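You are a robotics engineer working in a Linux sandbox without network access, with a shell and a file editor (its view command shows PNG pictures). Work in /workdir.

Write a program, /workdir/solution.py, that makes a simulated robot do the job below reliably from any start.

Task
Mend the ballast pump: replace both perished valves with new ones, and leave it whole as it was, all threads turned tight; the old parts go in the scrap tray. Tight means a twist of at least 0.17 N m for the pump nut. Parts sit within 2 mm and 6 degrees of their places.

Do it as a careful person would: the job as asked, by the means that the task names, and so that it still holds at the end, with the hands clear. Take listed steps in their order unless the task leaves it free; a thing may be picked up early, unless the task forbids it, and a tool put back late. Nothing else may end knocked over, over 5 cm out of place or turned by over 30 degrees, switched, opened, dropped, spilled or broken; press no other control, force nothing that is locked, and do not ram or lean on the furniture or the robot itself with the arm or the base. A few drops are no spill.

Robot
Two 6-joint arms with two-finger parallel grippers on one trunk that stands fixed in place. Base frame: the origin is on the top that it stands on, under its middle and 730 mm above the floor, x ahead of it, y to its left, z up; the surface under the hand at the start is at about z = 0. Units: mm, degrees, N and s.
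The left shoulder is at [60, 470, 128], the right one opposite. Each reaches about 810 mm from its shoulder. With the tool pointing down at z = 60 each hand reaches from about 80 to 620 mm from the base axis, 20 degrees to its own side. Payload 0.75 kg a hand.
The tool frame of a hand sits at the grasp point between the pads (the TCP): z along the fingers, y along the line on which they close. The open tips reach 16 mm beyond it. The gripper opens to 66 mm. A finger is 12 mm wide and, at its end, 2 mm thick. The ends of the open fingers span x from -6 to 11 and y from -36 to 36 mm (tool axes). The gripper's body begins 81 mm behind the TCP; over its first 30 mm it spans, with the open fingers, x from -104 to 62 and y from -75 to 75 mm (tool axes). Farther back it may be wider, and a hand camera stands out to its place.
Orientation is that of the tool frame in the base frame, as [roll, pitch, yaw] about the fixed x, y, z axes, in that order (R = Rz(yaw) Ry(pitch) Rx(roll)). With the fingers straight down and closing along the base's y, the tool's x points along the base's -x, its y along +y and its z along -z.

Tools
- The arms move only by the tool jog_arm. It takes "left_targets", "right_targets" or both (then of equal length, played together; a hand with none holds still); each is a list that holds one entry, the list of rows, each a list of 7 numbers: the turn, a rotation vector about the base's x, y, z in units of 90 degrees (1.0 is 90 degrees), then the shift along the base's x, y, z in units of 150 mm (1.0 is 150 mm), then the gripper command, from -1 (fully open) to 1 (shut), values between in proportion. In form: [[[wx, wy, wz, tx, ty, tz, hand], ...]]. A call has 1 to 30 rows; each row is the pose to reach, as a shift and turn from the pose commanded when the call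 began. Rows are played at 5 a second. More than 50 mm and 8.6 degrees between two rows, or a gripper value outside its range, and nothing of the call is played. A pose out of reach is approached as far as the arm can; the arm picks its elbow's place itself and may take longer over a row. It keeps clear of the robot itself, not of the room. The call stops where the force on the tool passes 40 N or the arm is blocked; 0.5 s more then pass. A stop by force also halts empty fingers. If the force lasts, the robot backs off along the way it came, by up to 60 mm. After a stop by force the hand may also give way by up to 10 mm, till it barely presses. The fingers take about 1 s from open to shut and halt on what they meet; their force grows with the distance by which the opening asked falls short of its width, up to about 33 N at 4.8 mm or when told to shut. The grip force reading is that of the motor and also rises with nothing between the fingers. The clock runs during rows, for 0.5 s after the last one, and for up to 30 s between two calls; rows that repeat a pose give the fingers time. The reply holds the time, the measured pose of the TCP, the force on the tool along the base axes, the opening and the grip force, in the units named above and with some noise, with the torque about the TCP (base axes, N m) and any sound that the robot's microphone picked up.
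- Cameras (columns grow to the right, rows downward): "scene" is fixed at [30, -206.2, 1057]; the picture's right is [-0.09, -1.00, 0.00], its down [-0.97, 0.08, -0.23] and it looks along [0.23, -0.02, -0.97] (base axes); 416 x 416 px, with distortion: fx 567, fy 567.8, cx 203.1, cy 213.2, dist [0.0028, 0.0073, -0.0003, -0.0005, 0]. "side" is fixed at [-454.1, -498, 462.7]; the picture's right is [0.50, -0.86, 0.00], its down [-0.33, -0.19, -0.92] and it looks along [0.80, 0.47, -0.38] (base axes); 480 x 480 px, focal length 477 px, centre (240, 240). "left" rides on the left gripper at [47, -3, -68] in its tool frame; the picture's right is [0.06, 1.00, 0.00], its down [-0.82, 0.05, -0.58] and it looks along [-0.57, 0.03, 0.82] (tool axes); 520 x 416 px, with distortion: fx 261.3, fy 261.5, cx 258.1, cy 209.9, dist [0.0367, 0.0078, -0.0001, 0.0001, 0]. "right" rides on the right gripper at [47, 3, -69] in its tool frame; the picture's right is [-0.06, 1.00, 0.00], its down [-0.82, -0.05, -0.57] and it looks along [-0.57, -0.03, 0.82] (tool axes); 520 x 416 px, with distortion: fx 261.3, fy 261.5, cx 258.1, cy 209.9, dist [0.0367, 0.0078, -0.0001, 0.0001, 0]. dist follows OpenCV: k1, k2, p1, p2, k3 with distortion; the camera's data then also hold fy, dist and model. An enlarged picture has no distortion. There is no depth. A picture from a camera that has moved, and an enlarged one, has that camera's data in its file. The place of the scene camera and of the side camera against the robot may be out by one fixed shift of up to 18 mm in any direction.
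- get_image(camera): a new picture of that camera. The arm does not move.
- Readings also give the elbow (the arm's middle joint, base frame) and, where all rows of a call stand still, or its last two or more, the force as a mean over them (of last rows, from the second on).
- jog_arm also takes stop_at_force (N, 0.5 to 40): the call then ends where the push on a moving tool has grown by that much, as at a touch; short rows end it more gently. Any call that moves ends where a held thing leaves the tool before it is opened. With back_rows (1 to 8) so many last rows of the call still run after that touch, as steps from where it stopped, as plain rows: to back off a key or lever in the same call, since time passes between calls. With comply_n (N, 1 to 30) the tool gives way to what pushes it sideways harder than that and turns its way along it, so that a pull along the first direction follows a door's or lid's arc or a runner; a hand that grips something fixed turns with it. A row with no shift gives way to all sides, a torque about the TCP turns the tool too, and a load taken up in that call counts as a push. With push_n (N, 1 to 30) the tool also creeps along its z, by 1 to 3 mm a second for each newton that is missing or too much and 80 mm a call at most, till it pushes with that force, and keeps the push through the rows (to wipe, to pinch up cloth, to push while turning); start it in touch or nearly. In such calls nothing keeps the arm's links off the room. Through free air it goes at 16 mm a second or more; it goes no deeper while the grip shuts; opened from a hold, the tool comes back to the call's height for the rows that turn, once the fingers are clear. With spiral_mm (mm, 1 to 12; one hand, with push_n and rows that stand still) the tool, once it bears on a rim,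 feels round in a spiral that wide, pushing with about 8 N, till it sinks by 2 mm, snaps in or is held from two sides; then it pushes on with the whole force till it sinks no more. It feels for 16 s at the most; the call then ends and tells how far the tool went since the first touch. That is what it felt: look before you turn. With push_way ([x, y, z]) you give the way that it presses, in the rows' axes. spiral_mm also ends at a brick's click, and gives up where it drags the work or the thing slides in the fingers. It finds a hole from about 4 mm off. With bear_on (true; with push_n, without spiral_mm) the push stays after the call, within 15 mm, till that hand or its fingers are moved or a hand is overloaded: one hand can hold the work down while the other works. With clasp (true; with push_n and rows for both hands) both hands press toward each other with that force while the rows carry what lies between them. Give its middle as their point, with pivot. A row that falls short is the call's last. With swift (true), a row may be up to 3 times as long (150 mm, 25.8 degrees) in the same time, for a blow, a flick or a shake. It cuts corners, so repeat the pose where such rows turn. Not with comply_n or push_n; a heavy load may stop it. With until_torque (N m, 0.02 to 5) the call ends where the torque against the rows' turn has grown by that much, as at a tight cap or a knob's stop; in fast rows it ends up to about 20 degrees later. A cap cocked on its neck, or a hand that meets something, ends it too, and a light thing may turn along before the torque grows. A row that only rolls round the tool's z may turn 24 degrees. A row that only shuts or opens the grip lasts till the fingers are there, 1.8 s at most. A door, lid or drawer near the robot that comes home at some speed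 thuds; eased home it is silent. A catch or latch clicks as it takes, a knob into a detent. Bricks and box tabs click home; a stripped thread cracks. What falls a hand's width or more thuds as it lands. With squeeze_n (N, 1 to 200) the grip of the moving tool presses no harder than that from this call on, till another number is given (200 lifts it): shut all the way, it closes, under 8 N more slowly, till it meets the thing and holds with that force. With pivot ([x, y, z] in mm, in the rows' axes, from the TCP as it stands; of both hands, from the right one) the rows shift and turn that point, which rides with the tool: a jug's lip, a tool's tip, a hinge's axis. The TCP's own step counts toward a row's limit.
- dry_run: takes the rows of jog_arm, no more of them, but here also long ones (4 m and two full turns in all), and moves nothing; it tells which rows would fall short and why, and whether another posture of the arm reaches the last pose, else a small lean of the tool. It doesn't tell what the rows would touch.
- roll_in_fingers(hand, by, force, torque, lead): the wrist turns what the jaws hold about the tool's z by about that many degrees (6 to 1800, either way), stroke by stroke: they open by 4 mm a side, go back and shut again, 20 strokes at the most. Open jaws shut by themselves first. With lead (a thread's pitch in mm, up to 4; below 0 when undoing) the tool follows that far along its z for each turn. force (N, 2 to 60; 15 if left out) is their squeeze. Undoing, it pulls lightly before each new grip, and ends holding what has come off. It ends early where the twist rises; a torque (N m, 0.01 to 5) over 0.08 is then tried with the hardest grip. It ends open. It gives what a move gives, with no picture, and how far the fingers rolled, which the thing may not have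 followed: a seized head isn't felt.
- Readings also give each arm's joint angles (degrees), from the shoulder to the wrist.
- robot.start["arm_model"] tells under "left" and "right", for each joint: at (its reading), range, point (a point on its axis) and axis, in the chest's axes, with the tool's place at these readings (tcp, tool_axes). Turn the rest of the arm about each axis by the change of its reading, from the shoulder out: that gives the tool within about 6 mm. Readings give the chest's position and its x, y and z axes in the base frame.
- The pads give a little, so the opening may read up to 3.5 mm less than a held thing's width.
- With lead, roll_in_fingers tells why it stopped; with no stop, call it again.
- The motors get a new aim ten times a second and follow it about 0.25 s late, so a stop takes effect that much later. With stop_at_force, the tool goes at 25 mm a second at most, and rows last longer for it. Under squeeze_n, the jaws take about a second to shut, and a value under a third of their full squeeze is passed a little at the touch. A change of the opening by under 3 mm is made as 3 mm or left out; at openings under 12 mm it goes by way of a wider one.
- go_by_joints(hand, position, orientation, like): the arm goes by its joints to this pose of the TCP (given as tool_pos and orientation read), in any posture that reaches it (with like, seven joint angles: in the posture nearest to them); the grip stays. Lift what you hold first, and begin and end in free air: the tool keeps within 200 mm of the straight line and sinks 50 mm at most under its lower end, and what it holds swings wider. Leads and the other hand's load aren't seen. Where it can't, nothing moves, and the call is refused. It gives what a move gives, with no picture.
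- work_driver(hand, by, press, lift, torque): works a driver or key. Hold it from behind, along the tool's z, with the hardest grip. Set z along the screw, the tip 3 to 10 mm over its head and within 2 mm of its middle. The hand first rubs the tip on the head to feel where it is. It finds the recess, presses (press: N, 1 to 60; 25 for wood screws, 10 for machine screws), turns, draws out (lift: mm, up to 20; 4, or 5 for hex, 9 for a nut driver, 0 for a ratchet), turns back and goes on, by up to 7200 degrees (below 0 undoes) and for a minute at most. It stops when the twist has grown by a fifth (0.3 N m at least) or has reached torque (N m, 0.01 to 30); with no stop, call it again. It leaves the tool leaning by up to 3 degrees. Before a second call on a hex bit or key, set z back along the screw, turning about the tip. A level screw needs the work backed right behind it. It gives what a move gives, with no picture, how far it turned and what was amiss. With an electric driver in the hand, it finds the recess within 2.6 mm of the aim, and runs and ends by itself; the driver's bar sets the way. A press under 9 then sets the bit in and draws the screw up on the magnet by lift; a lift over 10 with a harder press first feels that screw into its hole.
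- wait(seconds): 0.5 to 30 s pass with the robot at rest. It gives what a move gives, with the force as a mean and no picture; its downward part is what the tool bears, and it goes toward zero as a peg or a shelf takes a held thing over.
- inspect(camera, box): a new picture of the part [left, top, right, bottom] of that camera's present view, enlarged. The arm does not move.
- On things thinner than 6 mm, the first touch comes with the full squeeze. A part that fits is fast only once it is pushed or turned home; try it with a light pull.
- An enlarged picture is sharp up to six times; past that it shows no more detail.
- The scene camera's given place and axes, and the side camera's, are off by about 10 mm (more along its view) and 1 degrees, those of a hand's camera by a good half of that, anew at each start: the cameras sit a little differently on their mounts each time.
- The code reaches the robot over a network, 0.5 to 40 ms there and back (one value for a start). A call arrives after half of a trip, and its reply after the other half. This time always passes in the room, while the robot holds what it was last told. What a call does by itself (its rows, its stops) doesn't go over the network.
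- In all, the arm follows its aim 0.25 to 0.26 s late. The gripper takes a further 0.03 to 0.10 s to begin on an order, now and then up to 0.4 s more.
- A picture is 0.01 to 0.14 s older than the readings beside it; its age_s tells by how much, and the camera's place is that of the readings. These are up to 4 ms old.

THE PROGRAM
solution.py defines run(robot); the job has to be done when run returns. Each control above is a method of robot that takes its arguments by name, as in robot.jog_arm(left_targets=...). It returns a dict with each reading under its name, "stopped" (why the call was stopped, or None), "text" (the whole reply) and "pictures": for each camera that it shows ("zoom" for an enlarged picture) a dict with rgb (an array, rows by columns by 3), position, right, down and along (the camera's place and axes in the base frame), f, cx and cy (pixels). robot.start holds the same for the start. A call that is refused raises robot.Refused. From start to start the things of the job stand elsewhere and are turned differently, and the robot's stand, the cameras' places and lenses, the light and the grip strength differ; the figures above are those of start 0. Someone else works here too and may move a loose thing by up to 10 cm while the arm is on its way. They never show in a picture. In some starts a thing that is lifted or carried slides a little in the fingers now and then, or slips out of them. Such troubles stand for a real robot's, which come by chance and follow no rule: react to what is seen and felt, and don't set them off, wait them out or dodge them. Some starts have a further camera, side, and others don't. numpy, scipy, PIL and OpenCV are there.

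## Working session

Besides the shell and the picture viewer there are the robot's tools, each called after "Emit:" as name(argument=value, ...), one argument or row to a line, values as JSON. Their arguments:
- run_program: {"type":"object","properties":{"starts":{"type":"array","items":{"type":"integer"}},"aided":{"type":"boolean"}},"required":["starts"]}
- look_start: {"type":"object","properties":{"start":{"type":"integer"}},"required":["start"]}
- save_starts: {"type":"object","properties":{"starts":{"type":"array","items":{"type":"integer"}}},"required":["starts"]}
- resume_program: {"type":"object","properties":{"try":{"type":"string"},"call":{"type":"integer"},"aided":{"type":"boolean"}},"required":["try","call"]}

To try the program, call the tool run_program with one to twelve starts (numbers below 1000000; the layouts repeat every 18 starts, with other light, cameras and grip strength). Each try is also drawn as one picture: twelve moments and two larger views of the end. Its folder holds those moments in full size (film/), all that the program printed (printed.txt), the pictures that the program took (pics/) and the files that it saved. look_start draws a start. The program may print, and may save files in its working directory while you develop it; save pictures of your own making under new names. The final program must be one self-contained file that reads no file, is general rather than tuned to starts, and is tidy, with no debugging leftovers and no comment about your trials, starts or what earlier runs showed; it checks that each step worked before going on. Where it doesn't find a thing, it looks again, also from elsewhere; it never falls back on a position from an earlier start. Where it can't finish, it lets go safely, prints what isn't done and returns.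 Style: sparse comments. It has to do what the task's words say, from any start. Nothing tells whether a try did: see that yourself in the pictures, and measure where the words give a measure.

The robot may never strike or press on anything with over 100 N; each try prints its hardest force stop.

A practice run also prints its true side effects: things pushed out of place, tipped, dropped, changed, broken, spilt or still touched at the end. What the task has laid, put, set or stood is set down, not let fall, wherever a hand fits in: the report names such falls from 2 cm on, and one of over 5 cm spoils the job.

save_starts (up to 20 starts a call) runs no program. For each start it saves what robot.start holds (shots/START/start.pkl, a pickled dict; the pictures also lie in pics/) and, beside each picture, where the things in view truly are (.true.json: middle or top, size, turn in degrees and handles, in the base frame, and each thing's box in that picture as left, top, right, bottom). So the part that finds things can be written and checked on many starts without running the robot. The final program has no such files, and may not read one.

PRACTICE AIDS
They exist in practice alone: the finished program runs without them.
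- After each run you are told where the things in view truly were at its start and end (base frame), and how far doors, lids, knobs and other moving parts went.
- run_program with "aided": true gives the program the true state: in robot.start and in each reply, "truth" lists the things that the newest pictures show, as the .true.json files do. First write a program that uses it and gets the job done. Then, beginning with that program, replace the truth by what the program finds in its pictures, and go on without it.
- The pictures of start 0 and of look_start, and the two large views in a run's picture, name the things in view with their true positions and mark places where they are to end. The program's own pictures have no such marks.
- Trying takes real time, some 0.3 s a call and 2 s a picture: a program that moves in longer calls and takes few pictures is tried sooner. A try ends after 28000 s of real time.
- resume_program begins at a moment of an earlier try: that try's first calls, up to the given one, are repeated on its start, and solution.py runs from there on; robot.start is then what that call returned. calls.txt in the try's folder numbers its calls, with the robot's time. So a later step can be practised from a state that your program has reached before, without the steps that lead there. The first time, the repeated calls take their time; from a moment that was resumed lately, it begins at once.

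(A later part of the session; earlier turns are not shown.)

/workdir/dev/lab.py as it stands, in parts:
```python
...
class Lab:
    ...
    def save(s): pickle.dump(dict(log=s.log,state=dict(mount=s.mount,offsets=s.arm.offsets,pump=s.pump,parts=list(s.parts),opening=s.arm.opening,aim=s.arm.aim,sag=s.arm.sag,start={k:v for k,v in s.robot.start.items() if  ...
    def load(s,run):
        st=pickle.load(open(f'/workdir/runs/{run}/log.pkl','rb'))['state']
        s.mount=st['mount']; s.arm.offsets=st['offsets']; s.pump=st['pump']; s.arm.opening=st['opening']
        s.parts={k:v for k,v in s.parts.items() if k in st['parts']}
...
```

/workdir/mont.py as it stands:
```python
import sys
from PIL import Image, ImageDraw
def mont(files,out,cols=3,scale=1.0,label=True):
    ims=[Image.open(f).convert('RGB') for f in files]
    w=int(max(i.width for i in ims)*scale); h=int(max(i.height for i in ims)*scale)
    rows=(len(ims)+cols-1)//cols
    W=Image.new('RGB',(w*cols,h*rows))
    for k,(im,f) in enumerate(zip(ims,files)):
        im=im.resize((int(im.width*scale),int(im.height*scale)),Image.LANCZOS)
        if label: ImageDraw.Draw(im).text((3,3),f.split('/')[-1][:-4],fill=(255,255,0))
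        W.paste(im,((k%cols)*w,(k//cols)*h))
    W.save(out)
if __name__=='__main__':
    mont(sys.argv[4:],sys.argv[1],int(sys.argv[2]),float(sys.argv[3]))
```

```bash
cd /workdir && cat src/c_solids.py src/d_sight.py
```

```text
# ---------------------------------------------------------------- solids

class Solid:
    """A box, or a cylinder along its own z, that is painted in one colour."""

    def __init__(self, paint, half, at, round_=False, traced=True):
        self.paint, self.half, self.at, self.round, self.traced = paint, half, at, round_, traced

    def depth(self, eye, rays):
        """How far along each ray the solid begins."""
        eye, rays = carry(inverse(self.at), eye), rays @ self.at[:3, :3]
        rays = np.where(abs(rays) < 1e-9, 1e-9, rays)
        a, b = (-self.half - eye) / rays, (self.half - eye) / rays
        near, far = np.minimum(a, b), np.maximum(a, b)
        if self.round:
            qa = (rays[:, :2] ** 2).sum(1)
            qb = rays[:, :2] @ eye[:2]
            disc = qb ** 2 - qa * (eye[:2] @ eye[:2] - self.half[0] ** 2)
            root = np.sqrt(np.maximum(disc, 0))
            enter = np.where(disc > 0, np.maximum(near[:, 2], (-qb - root) / qa), np.inf)
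            leave = np.minimum(far[:, 2], (-qb + root) / qa)
        else:
            enter, leave = near.max(1), far.min(1)
        return np.where((enter <= leave) & (enter > 0), enter, np.inf)

    def distance(self, points):
        """Signed distance of points from the surface."""
        points = carry(inverse(self.at), points)
        beyond = abs(points) - self.half
        if self.round:
            beyond = np.stack([np.hypot(points[..., 0], points[..., 1]) - self.half[0], beyond[..., 2]], -1)
        return np.linalg.norm(np.maximum(beyond, 0), axis=-1) + np.minimum(beyond.max(-1), 0)

    def outline(self, eye, step):
        """Points, tangents and outward normals of the outline seen from eye."""
        eye = carry(inverse(self.at), eye)
        points, tangents = self.rims(eye, step) if self.round else self.edges(eye, step)
        normals = unit(np.cross(tangents, points - eye))
        normals *= np.sign((normals * points).sum(1))[:, None]
        return carry(self.at, points), tangents @ self.at[:3, :3].T, normals @ self.at[:3, :3].T

    def edges(self, eye, step):
        """The level edges of a box, short of its rounded corners."""
        points, tangents = [np.zeros((0, 3))], [np.zeros((0, 3))]
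        for k in (0, 1):
            reach = self.half[k] - 3
            n = int(min(2 * reach / step, 40))
            for side, end in ((1, 1), (1, -1), (-1, 1), (-1, -1)):
                if n > 0 and (side * eye[1 - k] > self.half[1 - k]) != (end * eye[2] > self.half[2]):
                    p = np.tile(self.half * (side, side, end), (n, 1))
                    p[:, k] = ((np.arange(n) + 0.5) * 2 / n - 1) * reach
                    points.append(p)
                    tangents.append(np.tile(np.eye(3)[k], (n, 1)))
        return np.vstack(points), np.vstack(tangents)

    def rims(self, eye, step):
        radius, _, height = self.half
        n = int(np.clip(2 * np.pi * radius / step, 16, 48))
        angle = np.arange(n) * 2 * np.pi / n
        out = np.c_[np.cos(angle), np.sin(angle), np.zeros(n)]
        points, tangents = [], []
        for end in (1, -1):
            keep = (out @ eye > radius) != (end * eye[2] > height)
            points.append(out[keep] * radius + (0, 0, end * height))
            tangents.append(np.cross([0, 0, 1], out[keep]))
        off = np.hypot(*eye[:2])
        n = int(min(2 * height * off / np.linalg.norm(eye) / step, 20))
        if n and off > radius:
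            z = ((np.arange(n) + 0.5) * 2 / n - 1) * height
            for side in (1, -1):
                a = np.arctan2(eye[1], eye[0]) + side * np.arccos(radius / off)
                points.append(np.c_[np.full(n, np.cos(a) * radius), np.full(n, np.sin(a) * radius), z])
                tangents.append(np.tile([0.0, 0, 1], (n, 1)))
        return np.vstack(points), np.vstack(tangents)


def block(paint, x, y, z, at=np.eye(4), **more):
    low, high = np.array([x, y, z], float).T
    return Solid(paint, (high - low) / 2, at @ pose((high + low) / 2), **more)


def rod(paint, x, y, radius, z, **more):
    return block(paint, (x - radius, x + radius), (y - radius, y + radius), z, round_=True, **more)


def moved(shape, T):
    return [Solid(s.paint, s.half, T @ s.at, s.round, s.traced) for s in shape]


def cast(solids, eye, rays):
    """Index of the solid that each ray meets first (-1: none)."""
    depths = [solid.depth(eye, rays.reshape(-1, 3)) for solid in solids]
    return (np.argmin([np.full(rays[..., 0].size, 1e9), *depths], 0) - 1).reshape(rays.shape[:-1])


def distance(solids, points):
    return np.min([solid.distance(points) for solid in solids], 0)


def corners(shape):
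    return np.vstack([carry(solid.at, lattice(*[(-h, h) for h in solid.half])) for solid in shape])


# Log brightness, log red/green and log blue/green, each against the mat's.
PAINTS = {
    "mat": (0, 0, 0), "wood": (-0.17, 0.33, -0.14), "black": (-1.0, 0.18, 0.1), "hole": (-1.9, 0.15, 0.1),
    "green": (-0.73, -0.58, -0.2), "white": (0.21, 0.18, 0.1), "steel": (0, 0.15, 0.15),
    "brass": (-0.2, 0.26, -0.22), "orange": (-0.5, 0.92, -0.5), "red": (-0.44, 0.9, 0.07),
    "brown": (-1.0, 0.41, -0.04),
}

ALONG_X = pose(turn=(0, np.pi / 2, 0))
STUDS, SOCKETS = (-45.0, 45.0), (-17.0, 17.0)
STUD_TOP, BODY_TOP = 101.0, 45.0


def holes(places, radius, z):
    return [rod("hole", 0, y, radius, (z - 0.1, z + 0.05)) for y in places]


def valve(paint):
    return [rod(paint, 0, 0, 8, (0, 16.5)), block(paint, (-2, 2), (-3.3, 3.3), (16.5, 23), traced=False)]


# The pump's frame lies on the bench between the studs, with x toward the motor.
PUMP = [block("wood", (-34.3, 81.2), (-65.7, 65.7), (0, 8.8)),
        block("black", (-22.5, 22.5), (-55.5, 55.5), (8.8, 42), traced=False),
        block("black", (-23, 23), (-56, 56), (42, BODY_TOP)),
        rod("steel", 0, 0, 16, (20, 72), at=pose((0, 0, 26)) @ ALONG_X, traced=False),
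        *[rod("steel", 0, y, 3, (BODY_TOP, STUD_TOP), traced=False) for y in STUDS]]
PLATE = [block("green", (-21, 21), (-55, 55), (0, 14)), *holes(SOCKETS, 5, 14), *holes(STUDS, 3.5, 14)]
HEAD = [block("white", (-21, 21), (-55, 55), (0, 22)), *holes(STUDS, 3.5, 22),
        *[rod("brass", 0, y, 4, (-39, -21), at=pose((0, 0, 11)) @ ALONG_X, traced=False) for y in SOCKETS]]
BAR = [block("steel", (-10, 10), (-55, 55), (0, 9))]
NUT = [rod("brass", 0, 0, 12, (0, 13))]
TRAY = [block("red", (-55, 55), (-42.5, 42.5), (0, 4)),
        *[block("red", (x - 3, x + 3), (-42.5, 42.5), (4, 22)) for x in (-52, 52)],
        *[block("red", (-55, 55), (y - 3, y + 3), (4, 22)) for y in (-39.5, 39.5)]]
ROBOT = [rod("black", 0, 0, 55, (0, 60)), rod("black", 0, 0, 42, (0, 220)),
         rod("black", 60, -470, 130, (0, 25)), rod("black", 60, -470, 90, (0, 260))]


# ---------------------------------------------------------------- pictures

def tint(rgb):
    r, g, b = np.moveaxis(np.log(rgb + 6.0), -1, 0)
    return np.stack([(r + g + b) / 3, r - g, b - g], -1)


def mat_tint(pictures):
    """The commonest greenish tint."""
    tints = np.vstack([tint(picture.soft[::4, ::4]).reshape(-1, 3) for picture in pictures])
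    tints = tints[(tints[:, 1] + tints[:, 2] < -0.12) & (tints[:, 0] > 3.8)]
    if len(tints) < 100:
        raise Trouble("the mat is not in view")
    centre = np.median(tints, 0)
    for width in (0.15, 0.08, 0.04):
        weight = np.exp(-((tints - centre)[:, 1:] ** 2).sum(1) / width ** 2)
        centre = weight @ tints / weight.sum()
    return centre


def resemblance(tints, paint):
    """From 0 to 1: how like the paint these tints are."""
    mean = np.array(PAINTS[paint])
    width = np.r_[0.7, 0.05 + 0.2 * abs(mean[1:])]
    return np.exp(-(((tints - mean) / width) ** 2).sum(-1) / 2)


def colour_step(inside, outside):
    """Weights that turn the change of tint across an edge into 1, and the weight of any brightness step."""
    if {inside, outside} == {"steel", "white"}:
        return np.zeros(3), 3.0
    change = np.subtract(PAINTS[outside], PAINTS[inside])
    weighted = change * (0.15, 1, 1)
    return weighted / (weighted @ change), 0.0


class Picture:
    def __init__(self, data):
        self.soft = cv2.GaussianBlur(np.asarray(data["rgb"], np.float32), (0, 0), 0.6)
        self.size = np.array(self.soft.shape[1::-1])
        self.focal = np.array([data["f"], data.get("fy", data["f"])], float)
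        self.centre = np.array([data["cx"], data["cy"]], float)
        self.k = np.asarray(data.get("dist", np.zeros(5)), float)[:2]
        self.camera = pose(data["position"], turn_of(np.c_[data["right"], data["down"], data["along"]]))
        self.mat = np.zeros(3)
        self.wedges = []

    @property
    def eye(self):
        return self.camera[:3, 3]

    def pixels(self, points):
        points = carry(inverse(self.camera), points)
        x = points[..., :2] / np.maximum(points[..., 2:], 1e-3)
        r2 = np.minimum((x ** 2).sum(-1, keepdims=True), 9)
        return x * (1 + self.k[0] * r2 + self.k[1] * r2 ** 2) * self.focal + self.centre

    def rays(self, pixels):
        x = bent = (np.asarray(pixels, float) - self.centre) / self.focal
        for _ in range(4):
            r2 = (x ** 2).sum(-1, keepdims=True)
            x = bent / (1 + self.k[0] * r2 + self.k[1] * r2 ** 2)
        return unit(np.concatenate([x, np.ones_like(x[..., :1])], -1)) @ self.camera[:3, :3].T

    def ground(self, pixels, z):
        """Where the pixels' rays come down to height z."""
        rays = self.rays(pixels)
        return self.eye + rays * (z - self.eye[2]) / np.minimum(rays[..., 2:], -0.05)

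    def colours(self, pixels):
        at = np.clip(pixels - 0.5, -1, 2000).astype(np.float32).reshape(len(pixels), -1, 2)
        found = cv2.remap(self.soft, at[..., 0], at[..., 1], cv2.INTER_LINEAR, borderMode=cv2.BORDER_REPLICATE)
        return found.reshape(*pixels.shape[:-1], 3)

    def tints(self, pixels):
        return tint(self.colours(pixels)) - self.mat

    def clear(self, pixels, margin=4.0):
        """Which pixels lie inside the picture and off the fingers."""
        ok = ((pixels > margin) & (pixels < self.size - margin)).all(-1)
        rays = self.rays(np.clip(pixels, 0, self.size)) @ self.camera[:3, :3]
        for planes in self.wedges:
            ok &= (rays @ planes.T).max(-1) > margin / self.focal[0]
        return ok


class Trace:
    """The visible outline of a shape in a picture, with the colour step expected across it."""

    def __init__(self, picture, shape, T, others):
        solids, found = moved(shape, T), []
        for k, solid in enumerate(solids):
            if solid.traced:
                step = 4 * np.linalg.norm(solid.at[:3, 3] - picture.eye) / picture.focal[0]
                p, t, n = solid.outline(picture.eye, step)
                found.append([p, t, n, np.full(len(p), k)])
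        p, t, n, owner = map(np.concatenate, zip(*found))
        at = picture.pixels(p)
        along = unit(picture.pixels(p + 0.1 * t) - at)
        normal = np.c_[along[:, 1], -along[:, 0]]
        normal *= np.sign(((picture.pixels(p + 0.1 * n) - at) * normal).sum(1))[:, None]
        keep = picture.clear(at)
        p, at, normal, owner = p[keep], at[keep], normal[keep], owner[keep]

        solids += list(others)
        probes = at[:, None] + np.array([-3, -1.2, 1.2, 3])[:, None] * normal[:, None]
        met = cast(solids, picture.eye, picture.rays(probes))
        seen = np.array([solid.paint for solid in solids] + ["mat"])[met]
        keep = ((met[:, 1] == owner) & (seen[:, 0] == seen[:, 1]) & (seen[:, 2] == seen[:, 3])
                & (seen[:, 1] != seen[:, 2]))
        self.points, self.at, self.normal = carry(inverse(T), p[keep]), at[keep], normal[keep]
        steps = [colour_step(*sides) for sides in seen[keep, 1:3]]
        self.step = np.array([step[0] for step in steps]).reshape(-1, 3)
        self.loose = np.array([step[1] for step in steps])

    def response(self, change):
        """How well changes of tint (one row per outline point) match the expected step."""
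        return np.einsum("nkc,nc->nk", change, self.step) + self.loose[:, None] * abs(change[..., 0])

    def slide(self, picture, reach):
        """The shift in the picture, within reach pixels, that best lays the outline on edges."""
        shifts = lattice(*[np.arange(-reach, reach + 0.1, 1.0 if reach < 15 else 2.0)] * 2)
        at, side = self.at[:, None] + shifts, 2.5 * self.normal[:, None]
        score = np.clip(self.response(picture.tints(at + side) - picture.tints(at - side)), 0, 0.7).mean(0)
        return shifts[np.argmax(score - 0.02 * (shifts ** 2).sum(1) / reach ** 2)]

    def offsets(self, picture, reach):
        """Distance along each normal to the edge found there, and the strength of that edge."""
        steps = np.arange(-2 * reach - 6, 2 * reach + 7) / 2
        colours = picture.colours(self.at[:, None] + steps[:, None] * self.normal[:, None])
        tints = tint(colours)
        response = self.response(tints[:, 9:-3] - tints[:, 3:-9])
        best = np.argmax(np.minimum(response, 0.8 + 0.2 * response) * (1 - 0.4 * (steps[6:-6] / reach) ** 2), 1)
        rows = np.arange(len(best))
        strength = np.where((best > 0) & (best < 4 * reach), response[rows, best], 0)
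        window = colours[rows[:, None], best[:, None] + np.arange(2, 11)]
        span = window[:, -1] - window[:, 0]
        share = np.einsum("nkc,nc->nk", window - window[:, :1], span) / ((span ** 2).sum(1)[:, None] + 1)
        return steps[best + 6] + 2.25 - np.clip(share, 0, 1).sum(1) / 2, strength


class Fit:
    """The pose of a shape that lays its outline on the picture's edges.

    slack is the uncertainty of guess along and about the shape's own axes; count is the
    number of outline points that found their edge, and share their part of all."""

    def __init__(self, picture, shape, guess, slack, others=(), reach=8):
        self.pose, self.share, self.count = guess, 0.0, 0
        self.guess, self.prior = guess, np.diag(1 / slack ** 2)
        for span in (reach, 6, 4, 3, 3) if reach > 6 else (reach, 3, 3):
            trace = self.trace = Trace(picture, shape, self.pose, others)
            if len(trace.at) < 8:
                return
            if span > 6:
                offsets = trace.normal @ trace.slide(picture, reach)
                self.settle(picture, offsets, np.ones(len(offsets)), 3 + abs(offsets).max(), stiff=True)
            else:
                offsets, strength = trace.offsets(picture, span)
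                weight = np.clip((strength - 0.12) / 0.4, 0, 1)
                miss = self.settle(picture, offsets, weight, max(span / 4, 0.6))
        self.good = (weight > 0.1) & (abs(miss) < 1.0)
        self.share, self.count = self.good.mean(), int(self.good.sum())

    def settle(self, picture, offsets, weight, width, stiff=False):
        trace = self.trace
        aim = (trace.at * trace.normal).sum(1) + offsets
        noise = 0.35 * np.sqrt(1 + len(aim) / 30)
        prior = self.prior + (np.diag(1 / spread(1e3, 1.0) ** 2) if stiff else 0)

        def misses(step):
            points = carry(self.pose @ pose(step[:3], step[3:]), trace.points)
            return (picture.pixels(points) * trace.normal).sum(1) - aim

        for scale in (3, 3, 1, 1, 1, 1):
            miss, slope = linearised(misses, np.zeros(6))
            w = weight / (1 + (miss / (scale * width)) ** 2) ** 2 / noise ** 2
            pull = (slope.T * w) @ miss + prior @ six(inverse(self.guess) @ self.pose)
            step = -np.linalg.solve((slope.T * w) @ slope + prior, pull)
            self.pose = self.pose @ pose(step[:3], step[3:])
        return misses(np.zeros(6))


def likeness(picture, shape, T, others=(), reach=0.0):
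    """How well the colours agree with the shape at T, shifted by up to reach mm; and that shifted pose."""
    solids = moved(shape, T)
    box = picture.pixels(corners(solids))
    low, high = np.clip([box.min(0), box.max(0)], 0, picture.size)
    margin = 2 + 0.12 * (high - low).max()
    pixels = lattice(*np.linspace(low - margin, high + margin, 26).T)
    pixels = pixels[picture.clear(pixels)]
    met = cast(solids + list(others), picture.eye, picture.rays(pixels))
    own = (met >= 0) & (met < len(solids))
    if own.sum() < 25:
        return 0.0, T
    middle = solids[0].at[:3, 3]
    moves = lattice(*[np.linspace(-reach, reach, 11 if reach else 1)] * 2, [0])
    tints = picture.tints(pixels[:, None] + picture.pixels(middle + moves) - picture.pixels(middle))
    paints = np.array([solid.paint for solid in solids])[met[own]]
    names, counts = np.unique(paints[paints != "hole"], return_counts=True)
    inside = [resemblance(tints[own][paints == name], name).mean(0) for name in names]
    score = np.average(inside, 0, np.sqrt(counts))
    if (met < 0).any():
        score -= resemblance(tints[met < 0], solids[0].paint).mean(0)
    return score.max(), shifted(T, *moves[score.argmax()])


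def sightings(picture, shape, rests, others=()):
    """Poses in which the shape may stand in the picture, each with its likeness.

    rests are the poses to try, at the origin; they are moved to each patch of the shape's main colour."""
    main = shape[0]
    pixels = lattice(*[np.arange(n) + 0.5 for n in picture.size[::-1]])[:, ::-1].reshape(*picture.size[::-1], 2)
    tints = picture.tints(pixels)
    mask = (resemblance(tints, main.paint) > 0.3) & picture.clear(pixels, 1)
    mask = cv2.morphologyEx(mask.astype(np.uint8), cv2.MORPH_OPEN, np.ones((2, 2)))
    _, labels, stats, centres = cv2.connectedComponentsWithStats(mask)
    size = np.ptp(corners(shape), axis=0)
    found = []
    for label in range(1, len(stats)):
        middle = picture.ground(centres[label] + 0.5, (rests[0] @ main.at)[2, 3])
        scale = picture.focal[0] / np.linalg.norm(middle - picture.eye)
        if not (0.15 < stats[label, 4] / (size[0] * size[1] * scale ** 2) < 5 and in_reach(middle)):
            continue
        patch = (labels == label).astype(np.uint8)
        border = cv2.dilate(patch, np.ones((13, 13))) > cv2.dilate(patch, np.ones((5, 5)))
        if not others and resemblance(tints[border], "mat").mean() < 0.15:
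            continue
        poses = [shifted(rest, *(middle - (rest @ main.at)[:3, 3])[:2]) for rest in rests]
        found.append(max((likeness(picture, shape, T, others, 0.25 * size.max()) for T in poses), key=lambda s: s[0]))
    return found


def in_reach(point):
    return -90 < point[0] < 520 and -480 < point[1] < 160


# ---------------------------------------------------------------- the hand

def finger_edges(width):
    """For each finger, the corners of its outline as the hand camera sees it, in tool axes."""
    y = width / 2 - 0.12
    points = np.array([(15.5, y + 17.9, -20), (8.3, y + 1.8, 16), (8.3, y, 16), (-1.6, y, 16), (-19.8, y + 5.1, -34)])
    return [points * (1, -1, 1), points]


def finger_wedges(mount, width):
    wedges = []
    for points in finger_edges(width):
        seen = carry(inverse(mount), points)
        planes = unit(np.cross(seen[:-1], seen[1:]))
        wedges.append(planes * -np.sign(planes @ seen.mean(0))[:, None])
    return wedges


def hull(opening):
    """Points on the underside of the hand, in tool axes."""
    levels = [(16, (-2, 9), 2), (6, (-6, 11), 6.5), (-6, (-10, 2, 13), 12), (-20, (-15, 0, 16), 18),
              (-40, (-22, 0, 20), 27), (-60, (-25, 0, 23), 35)]
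    finger = np.vstack([lattice(xs, opening / 2 + np.array([1.6 - z / 10, out]), [z]) for z, xs, out in levels])
    body = lattice(np.linspace(-104, 62, 14), np.linspace(-75, 75, 13), [-81])
    return np.vstack([finger, finger * (1, -1, 1), body, lattice((35, 60), (-18, 0, 24), [-60])])


def fit_mount(pictures, width, nominal):
    """The hand camera's pose on the tool, from the outline of the fingers in its pictures."""
    def outline(error):
        pictures[0].camera = nudged(nominal, error)
        points, normals = [], []
        for sign, edge in zip((-1, 1), finger_edges(width)):
            for k, n in ((0, 30), (2, 8), (3, 30)):
                share = np.linspace(0.06, 0.94, n)[:, None] + np.array([0, 0.01])[:, None, None]
                at, ahead = pictures[0].pixels(edge[k] + share * (edge[k + 1] - edge[k]))
                points.append(at)
                normals.append(unit(ahead - at)[:, ::-1] * (-sign, sign))
        return np.vstack(points), np.vstack(normals)

    slack, error = spread(6, 0.5), np.zeros(6)
    for reach in (45, 30, 16, 8, 4, 2, 2):
        at, normal = outline(error)
        steps = np.arange(-2 * reach - 6, 2 * reach + 7) / 2
        across = at[:, None] + steps[:, None] * normal[:, None]
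        grey = np.median([picture.colours(across).mean(-1) for picture in pictures], 0)
        rise = np.log(grey[:, 10:-2] + 8) - np.log(grey[:, 2:-10] + 8)
        best = rise.argmax(1)
        window = np.take_along_axis(grey, best[:, None] + np.arange(1, 12), 1)
        share = (window - window[:, :1]) / np.maximum(window[:, -1:] - window[:, :1], 1)
        edge = at + normal * (steps[best + 6] + 2.75 - np.clip(share, 0, 1).sum(1) / 2)[:, None]
        ok = (rise.max(1) > 0.3) & pictures[0].clear(edge, 5)
        for scale in (2.0, 1.0, 0.4, 0.2):
            miss, slope = linearised(lambda e: ((outline(e)[0] - edge) * normal).sum(1)[ok], error)
            w = 4 / (1 + (miss / (scale * reach)) ** 2) ** 2
            error = error - np.linalg.solve((slope.T * w) @ slope + np.diag(slack ** -2.0),
                                            (slope.T * w) @ miss + error / slack ** 2)
    if (abs(miss) < 0.8).sum() < 0.5 * len(at):
        raise Trouble("the fingers are not seen clearly")
    return nudged(nominal, error)
```

```bash
cd /workdir && cat old/lab.py && cat dev/e6.py && cat dev/common.py dev/layouts.py dev/t_scene.py
```

```text
import pickle, time
np.set_printoptions(precision=2, suppress=True, linewidth=200)
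S6=np.array([1,1,1,DEG,DEG,DEG])
class Lab:
    v=False
    def __init__(s,robot):
        s.robot=robot; s.arm=Arm(robot,'right'); s.log=[]; s.obs=[]; s.mount=None
        s.parts=dict(plate=(PLATE,flat(0,0,45)),head=(HEAD,flat(0,0,59)),bar=(BAR,flat(0,0,81)),n0=(NUT,flat(0,-45,90)),n1=(NUT,flat(0,45,90)))
    def shape(s): return BASE+[x for sh,T in s.parts.values() for x in moved(sh,T)]
    def snap(s,tag='',box=None,cam='right'):
        r=s.robot.get_image(camera=cam) if box is None else s.robot.inspect(camera=cam,box=box)
        d=r['pictures'][cam if box is None else 'zoom']; p=Picture(d); s.truth=r.get('truth')
        if s.mount is not None: p.wedges=finger_wedges(s.mount,s.arm.width)
        s.log.append(dict(tag=tag,pic=d,q=s.arm.q,T=s.arm.pose,width=s.arm.width,mount=s.mount,truth=s.truth,pump=getattr(s,'pump',None),parts=list(s.parts)))
        return p
    def save(s): pickle.dump(dict(log=s.log,state=dict(mount=s.mount,offsets=s.arm.offsets,pump=s.pump,parts=list(s.parts),opening=s.arm.opening,aim=s.arm.aim,sag=s.arm.sag,start={k:v for k,v in s.robot.start.items() if k in('arm_model','chest axes','chest position')})),open('log.pkl','wb'))
    def load(s,run):
        st=pickle.load(open(f'/workdir/runs/{run}/log.pkl','rb'))['state']
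        s.mount=st['mount']; s.arm.offsets=st['offsets']; s.pump=st['pump']; s.arm.opening=st['opening']
        s.parts={k:v for k,v in s.parts.items() if k in st['parts']}
    def show(s,t=''):
        a=s.arm; T=inverse(s.pump)@a.pose
        print(t,'p',T[:3,3],'tilt',T[:2,2]/DEG,'yaw %.1f'%(yaw_of(T)/DEG),'F',a.force,'M',a.moment,'w',a.width,a.squeeze,'t',a.reply.get('time'),a.reply['stopped'] or '')
    def see(s,tag='',reach=8,slack=spread(3,1)):
        p=s.snap(tag); cam=s.arm.pose@s.mount
        f=Fit(p,s.shape(),inverse(cam)@s.pump,slack,reach=reach)
        new=cam@f.pose; s.v and print('see',tag,'share %.2f'%f.share,f.count,'moved',gap(s.pump,new)/S6)
        s.pump=new; s.obs.append((s.arm.q,f.pose,f.information)); return f
    def calibrate(s):
        a=s.arm; x=np.r_[a.offsets,s.pump[0,3],s.pump[1,3],yaw_of(s.pump)]
        def res(x):
            r=[x[:6]/(np.array([1,.5,.5,2,2,3])*DEG)]
            for q,P,info in s.obs:
                r.append(six(inverse(a.chain(q+x[:6])[0]@s.mount@P)@flat(x[6],x[7],0,x[8]))/spread(.6,.15))
            return np.concatenate(r)
        for _ in range(4):
            r=res(x); Jm=np.stack([res(x+d)-r for d in np.eye(9)*1e-5],1)/1e-5; x=x-np.linalg.lstsq(Jm,r,rcond=None)[0]
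        a.offsets=x[:6]; s.pump=flat(x[6],x[7],0,x[8]); s.v and print('calib',x[:6]/DEG,x[6:8],x[8]/DEG,'rms',np.sqrt((res(x)[6:]**2).mean()))
    def at(s,x,y,z,yaw): return s.pump@downward(x,y,z,yaw*DEG)
    def begin(s):
        a=s.arm; P=[t for t in s.robot.start['truth'] if t['name']=='valve plate'][0]['centre']; s.pump=flat(P[0],P[1])
        nominal=inverse(a.pose)@Picture(s.robot.start['pictures']['right']).given
        a.move(downward(*a.pose[:2,3],300,np.pi),s.at(-30,-60,300,180))
        views=[(s.snap('f'),a.width)]
        for w in (40,17): a.grip(w); views.append((s.snap('f'),a.width))
        a.grip(66)
        s.mount,ok=fit_mount(views,nominal); print('mount',gap(nominal,s.mount)/S6,ok)
        s.see('c0',36,spread(20,5)); s.calibrate()
        for x,y,z,yaw in((0,0,215,150),(0,0,215,200),(0,20,190,270)):
            a.move(s.at(x,y,z,yaw)); s.see('c',12,spread(10,3)); s.calibrate()
    def tz(s,name):
        r=s.arm.reply.get('truth') or s.truth
        return [(t['centre'],t['yaw'],t['tilt']) for t in r if t['name']==name]
    def here(s,x,y,z):
        return s.pump@downward(x,y,z,yaw_of(inverse(s.pump)@s.arm.pose))
    def unscrew(s,y,key):
        a=s.arm; a.opening=36
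        a.move(s.at(0,y,140,-120)); a.settle(s.at(0,y,130,-120),1); s.see('over'); s.parts.pop(key)
        a.roll(160*DEG-a.q[5]); z=108.5
        for k in range(16):
            a.settle(s.here(0,y,z+(12 if k==0 else 0)),.7,3)
            if k==0: a.move(s.here(0,y,z),step=4)
            s.show('ready'); a.grip(0); q=a.q[5]
            a.roll(-160*DEG-a.q[5],.9); s.show('rolled %.0f'%((a.q[5]-q)/DEG)); z+=.88; print(s.tz('pump nut'))
            if k>=8:
                z0=a.pose[2,3]; a.move(s.here(0,y,z+8),step=4); s.show('pull')
                if a.pose[2,3]-z0>5: break
                a.move(s.here(0,y,z),step=4)
            a.grip(34); a.roll(160*DEG-a.q[5])
        a.move(s.here(0,y,150)); s.see('off')
    def park(s,x,y,z,yaw,w):
        a=s.arm; a.move(downward(x,y,160,yaw*DEG)); a.move(downward(x,y,z+20,yaw*DEG)); a.settle(downward(x,y,z+12,yaw*DEG),1); s.snap('held')
        for dz in (4,0,-3): a.move(downward(x,y,z+dz,yaw*DEG),step=4); print('park z',a.pose[2,3],z+dz,a.force)
        a.grip(w); a.move(downward(x,y,z+40,yaw*DEG),step=10); s.snap('parked'); a.move(downward(x,y,160,yaw*DEG))
    def lift(s,key,z,w):
        a=s.arm; a.opening=w; a.move(s.at(0,3.3,160,-90)); s.see('over'); s.zooms()
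        a.settle(s.at(0,3.3,z+30,-90),.7); s.see('near'); a.move(s.at(0,3.3,z+8,-90),step=6); a.settle(s.at(0,3.3,z,-90),.6,3); s.show('at'); s.see('at')
        a.grip(0); s.show('grip'); s.see('grip'); s.parts.pop(key)
        for zz in np.arange(z+8,145,10): a.move(s.at(0,3.3,zz,-90),step=4); s.show('up')
        s.snap('up')
    def zooms(s):
        s.snap('zoom',box=[130,0,390,208])
class Proxy:
    def __init__(s,robot): s.r=robot; s.start=robot.start; s.Refused=robot.Refused; s.calls=[]
    def __getattr__(s,name):
        def f(**k):
            r=getattr(s.r,name)(**k); s.calls.append((name,k,{a:b for a,b in r.items() if a not in('pictures',)})); return r
        return f
def hull(w):
    g=np.stack(np.meshgrid(np.linspace(-104,62,14),np.linspace(-75,75,13),[-81.]),-1).reshape(-1,3)
    f=[(x,s*(w/2+y),z) for s in(-1,1) for z,xs,ys in((16,(-3,9),(0,2)),(0,(-9,3,12),(0,9)),(-20,(-15,0,16),(0,18)),(-40,(-21,0,19),(0,13,26)),(-60,(-24,0,22),(0,17,34))) for x in xs for y in ys]
    return np.vstack([g,f,[(47+a,b,-55) for a in(-15,15) for b in(-20,20)]])
def clearance(solids,pts):
    return np.min([s.distance(carry(inverse(s.at),pts)).min(-1) for s in solids],0)
def spot(s,foot,z,w):
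    foot=np.stack(np.meshgrid(np.linspace(*foot[0],8),np.linspace(*foot[1],6),[12.]),-1).reshape(-1,3)
    xy=np.stack(np.meshgrid(np.arange(40,420,15.),np.arange(-360,0,15.),[0.]),-1).reshape(-1,3); best=[]
    xy=xy[(np.hypot(xy[:,0]-60,xy[:,1]+470)>215)&(xy[:,0]<s.pump[0,3]+20)]
    for yaw in (-90,-120,-150,180):
        T=downward(0,0,z,yaw*DEG)
        c=np.minimum(clearance(s.obst,carry(T,foot)+xy[:,None]),30); ok=c>8
        h=np.minimum(clearance(s.obst,carry(T,hull(w))+xy[ok][:,None]),25)
        sc=np.minimum(c[ok],h+5)-.02*np.linalg.norm(xy[ok]-s.pump[:3,3],axis=1); k=sc.argmax(); best.append((sc[k],*xy[ok][k][:2],yaw))
    sc,x,y,yaw=max(best); print('spot',sc,x,y,yaw)
    s.obst+=moved([Solid('x',foot.min(0)-(0,0,20),foot.max(0)+(0,0,4))],downward(x,y,z,yaw*DEG))
    return x,y,z,yaw,w
def down(s,f,z):
    a=s.arm; a.settle(f(z+16),.7,3); a.move(f(z+6),step=4); a.move(f(z+1),step=4); a.settle(f(z),.6,2)
def unscrew(s,y,key):
    a=s.arm; a.opening=36
    a.move(s.at(0,y,140,-120)); a.settle(s.at(0,y,135,-120),1); s.see('over',slack=spread((3,3,1),(.2,.2,1))); s.parts.pop(key)
    a.roll(160*DEG-a.q[5]); z=109
    for k in range(14):
        if k==0: down(s,lambda z:s.here(0,y,z),z)
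        else: a.settle(s.here(0,y,z),.7,2)
        s.show('ready'); w=a.grip(0); q=a.q[5]
        if not 21<w<26: raise Trouble('width')
        if a.roll(-160*DEG-a.q[5],.9): raise Trouble('stop')
        s.show('rolled %.0f'%((a.q[5]-q)/DEG)); z+=.88; print(s.tz('pump nut'))
        if k>=7:
            z0=a.pose[2,3]; a.move(s.here(0,y,z+8),step=4); s.show('pull')
            if a.pose[2,3]-z0>5: break
            a.move(s.here(0,y,z),step=4)
        a.grip(34); a.roll(160*DEG-a.q[5])
    a.move(s.here(0,y,150)); s.see('off',slack=spread((3,3,1),(.2,.2,1)))
def lift(s,key,z,w):
    a=s.arm; a.opening=w; a.move(s.at(0,3.3,170,-90)); s.see('over',slack=spread((3,3,1),(.2,.2,1))); s.zooms()
    a.settle(s.at(0,3.3,z+30,-90),.7); s.see('near',slack=spread((3,3,1),(.2,.2,1))); down(s,lambda z:s.at(0,3.3,z,-90),z); s.show('at'); s.snap('at')
    a.grip(0); s.show('grip'); s.snap('grip'); s.parts.pop(key)
    for zz in np.arange(z+10,z+75,10):
        if a.move(s.at(0,3.3,zz,-90),step=4): raise Trouble('stop')
        s.show('up')
    s.snap('up')
def run(robot):
    robot=Proxy(robot); s=Lab(robot); a=s.arm
    try:
        s.begin()
        s.obst=moved([block('x',(-34,82),(-66,66),(0,45)),block('x',(-40,22),(-58,58),(0,104))],s.pump)+[rod('x',0,0,55,(0,60)),rod('x',0,0,42,(0,400)),rod('x',60,-470,130,(0,25)),rod('x',60,-470,85,(0,200))]
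        for t in s.truth+robot.start['truth']:
            if t['name']=='new valve': s.obst.append(rod('x',*t['centre'][:2],16,(0,25)))
            if t['name']=='scrap tray' and 'top' in t: s.obst+=moved([block('x',(-56,56),(-43,43),(0,23))],flat(*t['top'][:2],0,t['yaw']*DEG))
        P=dict(head=spot(s,((-52,58),(-40,40)),21,58),plate=spot(s,((-52,58),(-32,32)),19,58),bar=spot(s,((-52,58),(-20,20)),18,36),n0=spot(s,((-13,13),(-22,22)),20,40),n1=spot(s,((-13,13),(-22,22)),20,40))
        unscrew(s,-45,'n0'); s.park(*P['n0'])
        unscrew(s,45,'n1'); s.park(*P['n1'])
        lift(s,'bar',98.5,36); s.park(*P['bar'])
        lift(s,'head',80,58); s.park(*P['head'])
        lift(s,'plate',64,58); s.park(*P['plate'])
        a.opening=66
        for x,y,z,yaw in ((0,0,170,-90),(0,0,130,-90),(0,0,170,180),(0,0,125,180),(-40,0,140,180),(0,-40,150,-90),(0,0,150,135),(0,0,150,-135)):
            a.move(s.at(x,y,z,yaw)); s.see('bare',slack=spread((3,3,1),(.2,.2,1))); s.zooms()
        s.snap('scene',cam='scene')
    except Trouble as e: print('TROUBLE',e); s.snap('trouble')
    finally: print('\n'*40); s.save(); pickle.dump(robot.calls,open('calls.pkl','wb'))
import pickle, glob, os, sys, json
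import numpy as np
np.set_printoptions(precision=2, suppress=True, linewidth=220)
from PIL import Image
def load_src(g, upto='z'):
    for f in sorted(glob.glob('/workdir/src/*.py')):
        if os.path.basename(f)[0]<=upto: exec(compile(open(f).read(),f,'exec'),g)
import json,glob
def things(i):
    out={}
    for f in glob.glob(f'/workdir/shots/{i}/pics/*.true.json'):
        t=json.load(open(f)); t=t.get('things',t)
        for x in t:
            c=x.get('centre') or x.get('top')
            out[(x['name'],tuple(c))]=x
    return list(out.values())
if __name__=='__main__':
  for i in range(18):
    T=things(i); g=lambda n:[(int(c[0]),int(c[1]))+((int(x['yaw']),) if n!='valve plate' else ()) for x in T if n in x['name'] for c in [x.get('centre') or x.get('top')]]
    print(i,'pump',g('valve plate'),'valves',g('new valve'),'tray',g('scrap tray'),'leaf',[l for l in g('leaflet') if -450<l[1]<60])
  print(sorted({x['name'] for i in range(18) for x in things(i)}))
import sys,time; sys.path.insert(0,'/workdir/dev')
from common import *
load_src(globals(),'d')
from layouts import things
WHOLE=PUMP+moved(PLATE,flat(0,0,45))+moved(HEAD,flat(0,0,59))+moved(BAR,flat(0,0,81))+[s for y in STUDS for s in moved(NUT,flat(0,y,90))]
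for i in range(18):
    S=pickle.load(open(f'/workdir/shots/{i}/start.pkl','rb')); T=things(i)
    for cam in ('scene',):
        p=Picture(S['pictures'][cam]); p.mat=mat_tint([p]); t=time.time()
        f=lambda L:[(round(s,2),int(P[0,3]),int(P[1,3]),int(yaw_of(P)/DEG)) for s,P in sorted(L,key=lambda s:-s[0])[:3]]
        print(i,cam,[x['centre'][:2] for x in T if x['name']=='valve plate'],f(sightings(p,WHOLE,[flat(0,0,0,a*DEG) for a in range(0,360,15)])),'tray',f(sightings(p,TRAY,[flat(0,0,0,a*DEG) for a in range(0,180,10)])),'v',f(sightings(p,valve('orange'),[flat(0,0)])),'%.1fs'%(time.time()-t))
```

View /workdir/start0/pics/000_scene.png

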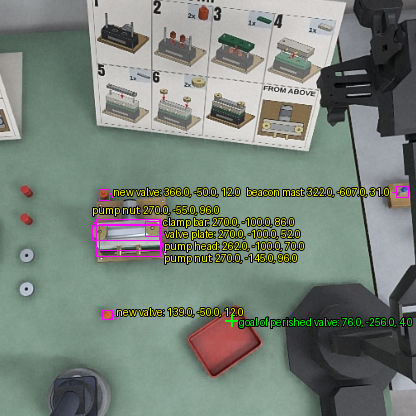

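View /workdir/runs/010_start12/film.png

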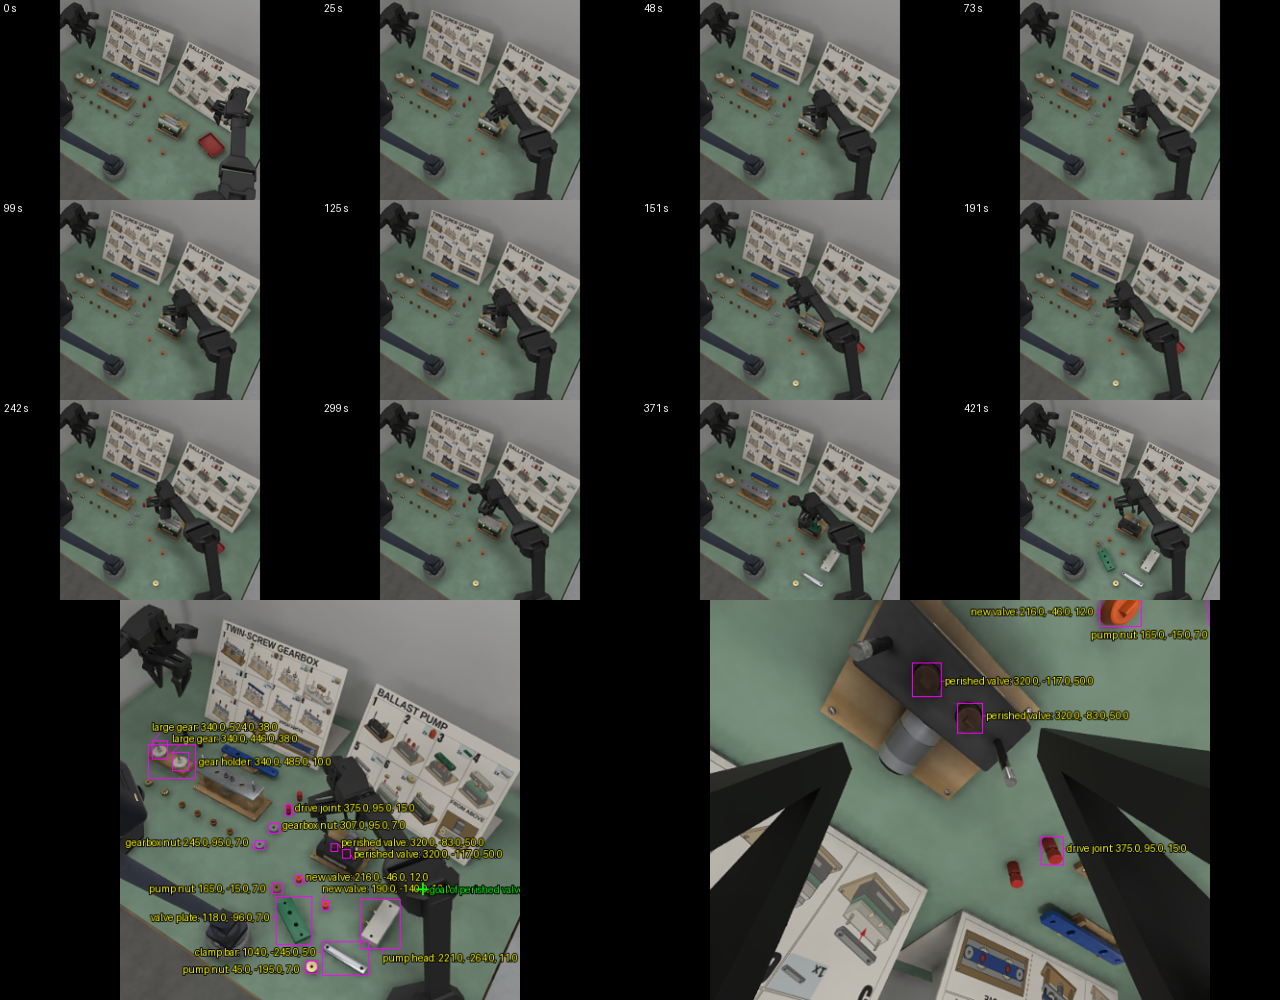

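```bash
cd /workdir && python3 dev/layouts.py && python3 - <<'E'
import pickle
L=pickle.load(open('runs/010_start12/log.pkl','rb'))['log']
print([(i,l['tag']) for i,l in enumerate(L)])
C=pickle.load(open('runs/010_start12/calls.pkl','rb'))
print(C[5][2]['text'])
print(C[5][2].keys())
E
ls runs/010_start12/pics | head -5; ls runs/010_start12/pics | wc -l; tail -30 runs/010_start12/calls.txt | cut -c1-150
```

```text
0 pump [(270, -100)] valves [(366, -50, 24), (139, -50, 115)] tray [(76, -256, 120)] leaf []
1 pump [(220, -100)] valves [(330, -65, 74), (228, -6, 23)] tray [(234, -320, 149), (234, -320, -31)] leaf [(552, -261, -93)]
2 pump [(320, -100)] valves [(312, -7, -90), (298, 33, -105)] tray [(284, -240, -20), (284, -240, 160)] leaf [(555, -276, -80)]
3 pump [(220, -100)] valves [(314, 11, 38), (20, -153, 155)] tray [(286, -325, 106), (286, -325, -74)] leaf []
4 pump [(220, -100)] valves [(200, 1, -15), (138, -116, 81)] tray [(241, -308, 76), (241, -308, -104)] leaf [(509, -175, -99)]
5 pump [(220, -100)] valves [(252, 28, 114), (184, -264, 17)] tray [(300, -314, -142), (300, -314, 38)] leaf [(492, -213, -88)]
6 pump [(270, -100)] valves [(234, 8, -130), (171, -154, -55)] tray [(215, -248, 112), (215, -248, -68)] leaf [(574, -219, -100)]
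7 pump [(320, -100)] valves [(240, -121, 96), (215, -300, 86)] tray [(403, -303, 110), (403, -303, -70)] leaf []
8 pump [(220, -100)] valves [(144, -72, 166), (102, -138, 94)] tray [(275, -347, 165), (275, -347, -15)] leaf [(479, -251, -85)]
9 pump [(270, -150)] valves [(192, -11, -16), (209, -135, 152)] tray [(117, -156, 99)] leaf [(476, -247, -101)]
10 pump [(320, -100)] valves [(111, -211, 58), (376, 23, -164)] tray [(324, -249, 176), (324, -249, -4)] leaf [(519, -206, -93)]
11 pump [(220, -100)] valves [(131, -236, 31), (-10, -136, -104)] tray [(238, -293, 97), (238, -293, -83)] leaf [(477, -181, -87)]
12 pump [(320, -100)] valves [(190, -140, -37), (216, -46, -177)] tray [(351, -317, 67), (351, -317, -113)] leaf []
13 pump [(320, -100)] valves [(217, -302, -103), (200, -173, 131)] tray [(299, -272, 73), (299, -272, -107)] leaf []
14 pump [(220, -100)] valves [(150, -49, -178), (322, -277, -178)] tray [(240, -296, 79), (240, -296, -101)] leaf [(467, -282, -87)]
15 pump [(320, -150)] valves [(166, -310, 33), (155, -146, -2)] tray [(311, -301, -17), (311, -301, 163)] leaf []
16 pump [(320, -150)] valves [(259, -83, 80), (159, -220, -63)] tray [(375, -371, 57), (375, -371, -123)] leaf [(620, -257, -81)]
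17 pump [(320, -100)] valves [(377, 7, -167), (147, -21, 47)] tray [(330, -255, 66), (330, -255, -114)] leaf [(609, -201, -79)]
['bar rest', 'beacon mast', 'bearing bar', 'bronze bush', 'clamp bar', 'drive joint', 'gear holder', 'gearbox nut', 'large gear', 'leaflet', 'new valve', 'periscope', 'pump head', 'pump nut', 'scrap tray', 'snorkel mast', 'valve plate']
[(0, 'f'), (1, 'f'), (2, 'f'), (3, 'c0'), (4, 'c'), (5, 'c'), (6, 'c'), (7, 'over'), (8, 'off'), (9, 'held'), (10, 'parked'), (11, 'over'), (12, 'off'), (13, 'held'), (14, 'parked'), (15, 'over'), (16, 'zoom'), (17, 'near'), (18, 'at'), (19, 'grip'), (20, 'up'), (21, 'held'), (22, 'parked'), (23, 'over'), (24, 'zoom'), (25, 'near'), (26, 'at'), (27, 'grip'), (28, 'up'), (29, 'held'), (30, 'parked'), (31, 'over'), (32, 'zoom'), (33, 'near'), (34, 'at'), (35, 'grip'), (36, 'up'), (37, 'held'), (38, 'parked'), (39, 'bare'), (40, 'zoom'), (41, 'bare'), (42, 'zoom'), (43, 'bare'), (44, 'zoom'), (45, 'bare'), (46, 'zoom'), (47, 'bare'), (48, 'zoom'), (49, 'bare'), (50, 'zoom'), (51, 'bare'), (52, 'zoom'), (53, 'bare'), (54, 'zoom'), (55, 'scene')]
taken
dict_keys(['stopped', 'text', 'taken', 'truth'])
000_left.json
000_left.png
000_right.json
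000_right.png
000_scene.json
120
246 393.1 s jog_arm
247 395.0 s jog_arm
248 396.9 s jog_arm
249 397.0 s get_image
250 398.7 s jog_arm
251 401.0 s jog_arm
252 401.1 s get_image
253 401.1 s inspect
254 402.5 s jog_arm
255 402.5 s get_image
256 402.6 s inspect
257 406.1 s jog_arm
258 406.1 s get_image
259 406.2 s inspect
260 407.5 s jog_arm
261 407.6 s get_image
262 407.6 s inspect
263 409.0 s jog_arm
264 409.0 s get_image
265 409.1 s inspect
266 412.6 s jog_arm
267 412.6 s get_image
268 412.7 s inspect
269 417.7 s jog_arm
270 417.7 s get_image
271 417.8 s inspect
272 421.3 s jog_arm
273 421.3 s get_image
274 421.4 s inspect
275 421.4 s get_image
```

```bash
cd /workdir && python3 - <<'E'
import pickle
from PIL import Image
L=pickle.load(open('runs/010_start12/log.pkl','rb'))['log']
idx=[7,9,10,15,18,21,22,26,29,30,34,37,38,41,45,42]
for k,i in enumerate(idx):
    Image.fromarray(L[i]['pic']['rgb']).resize((520,416)).save(f'/tmp/m{k:02d}.png')
C=pickle.load(open('runs/010_start12/calls.pkl','rb'))
print(C[0][2]['text'][:1500])
print(C[0][2].keys())
E
python3 mont.py /tmp/o.png 4 0.85 /tmp/m[01]?.png
```

```text
time: 2.8
left_tool_pos: [396.6, 470.5, 252.7]
left_orientation: [180.0, -0.6, -180.0]
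left_wrist_force: [-0.1, 0.3, 0.9]
left_mean force: [-0.07, 0.15, -0.06]
left_moment: [-0.04, 0.07, -0.02]
left_width: 65.9
left_gripper_force: 0.1
left_joint angles: [-0.1, -3.8, 0.0, 89.8, 0.0, 94.7, -0.2]
left_elbow: [100.0, 469.9, 431.0]
right_tool_pos: [290.3, -158.4, 294.8]
right_orientation: [-179.7, -0.5, 180.0]
right_wrist_force: [-3.0, -5.3, -4.2]
right_mean force: [-4.71, -6.13, -5.4]
right_moment: [0.15, -0.15, 0.01]
right_width: 65.9
right_gripper_force: 0.1
right_joint angles: [53.4, 7.7, 0.0, 67.4, 0.3, 105.4, 53.5]
right_elbow: [119.0, -390.1, 416.9]
right joints allow a turn about the tool's z of: [120.0, -220.0]
chest position: [0.1, -0.2, 128.0]
chest axes: [[1.0, 0.0, 0.0], [0.0, 1.0, 0.0], [0.0, 0.0, 1.0]]
dict_keys(['stopped', 'text', 'time', 'left_tool_pos', 'left_orientation', 'left_wrist_force', 'left_mean force', 'left_moment', 'left_width', 'left_gripper_force', 'left_joint angles', 'left_elbow', 'right_tool_pos', 'right_orientation', 'right_wrist_force', 'right_mean force', 'right_moment', 'right_width', 'right_gripper_force', 'right_joint angles', 'right_elbow', "right joints allow a turn about the tool's z of", 'chest position', 'chest axes', 'truth'])
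```

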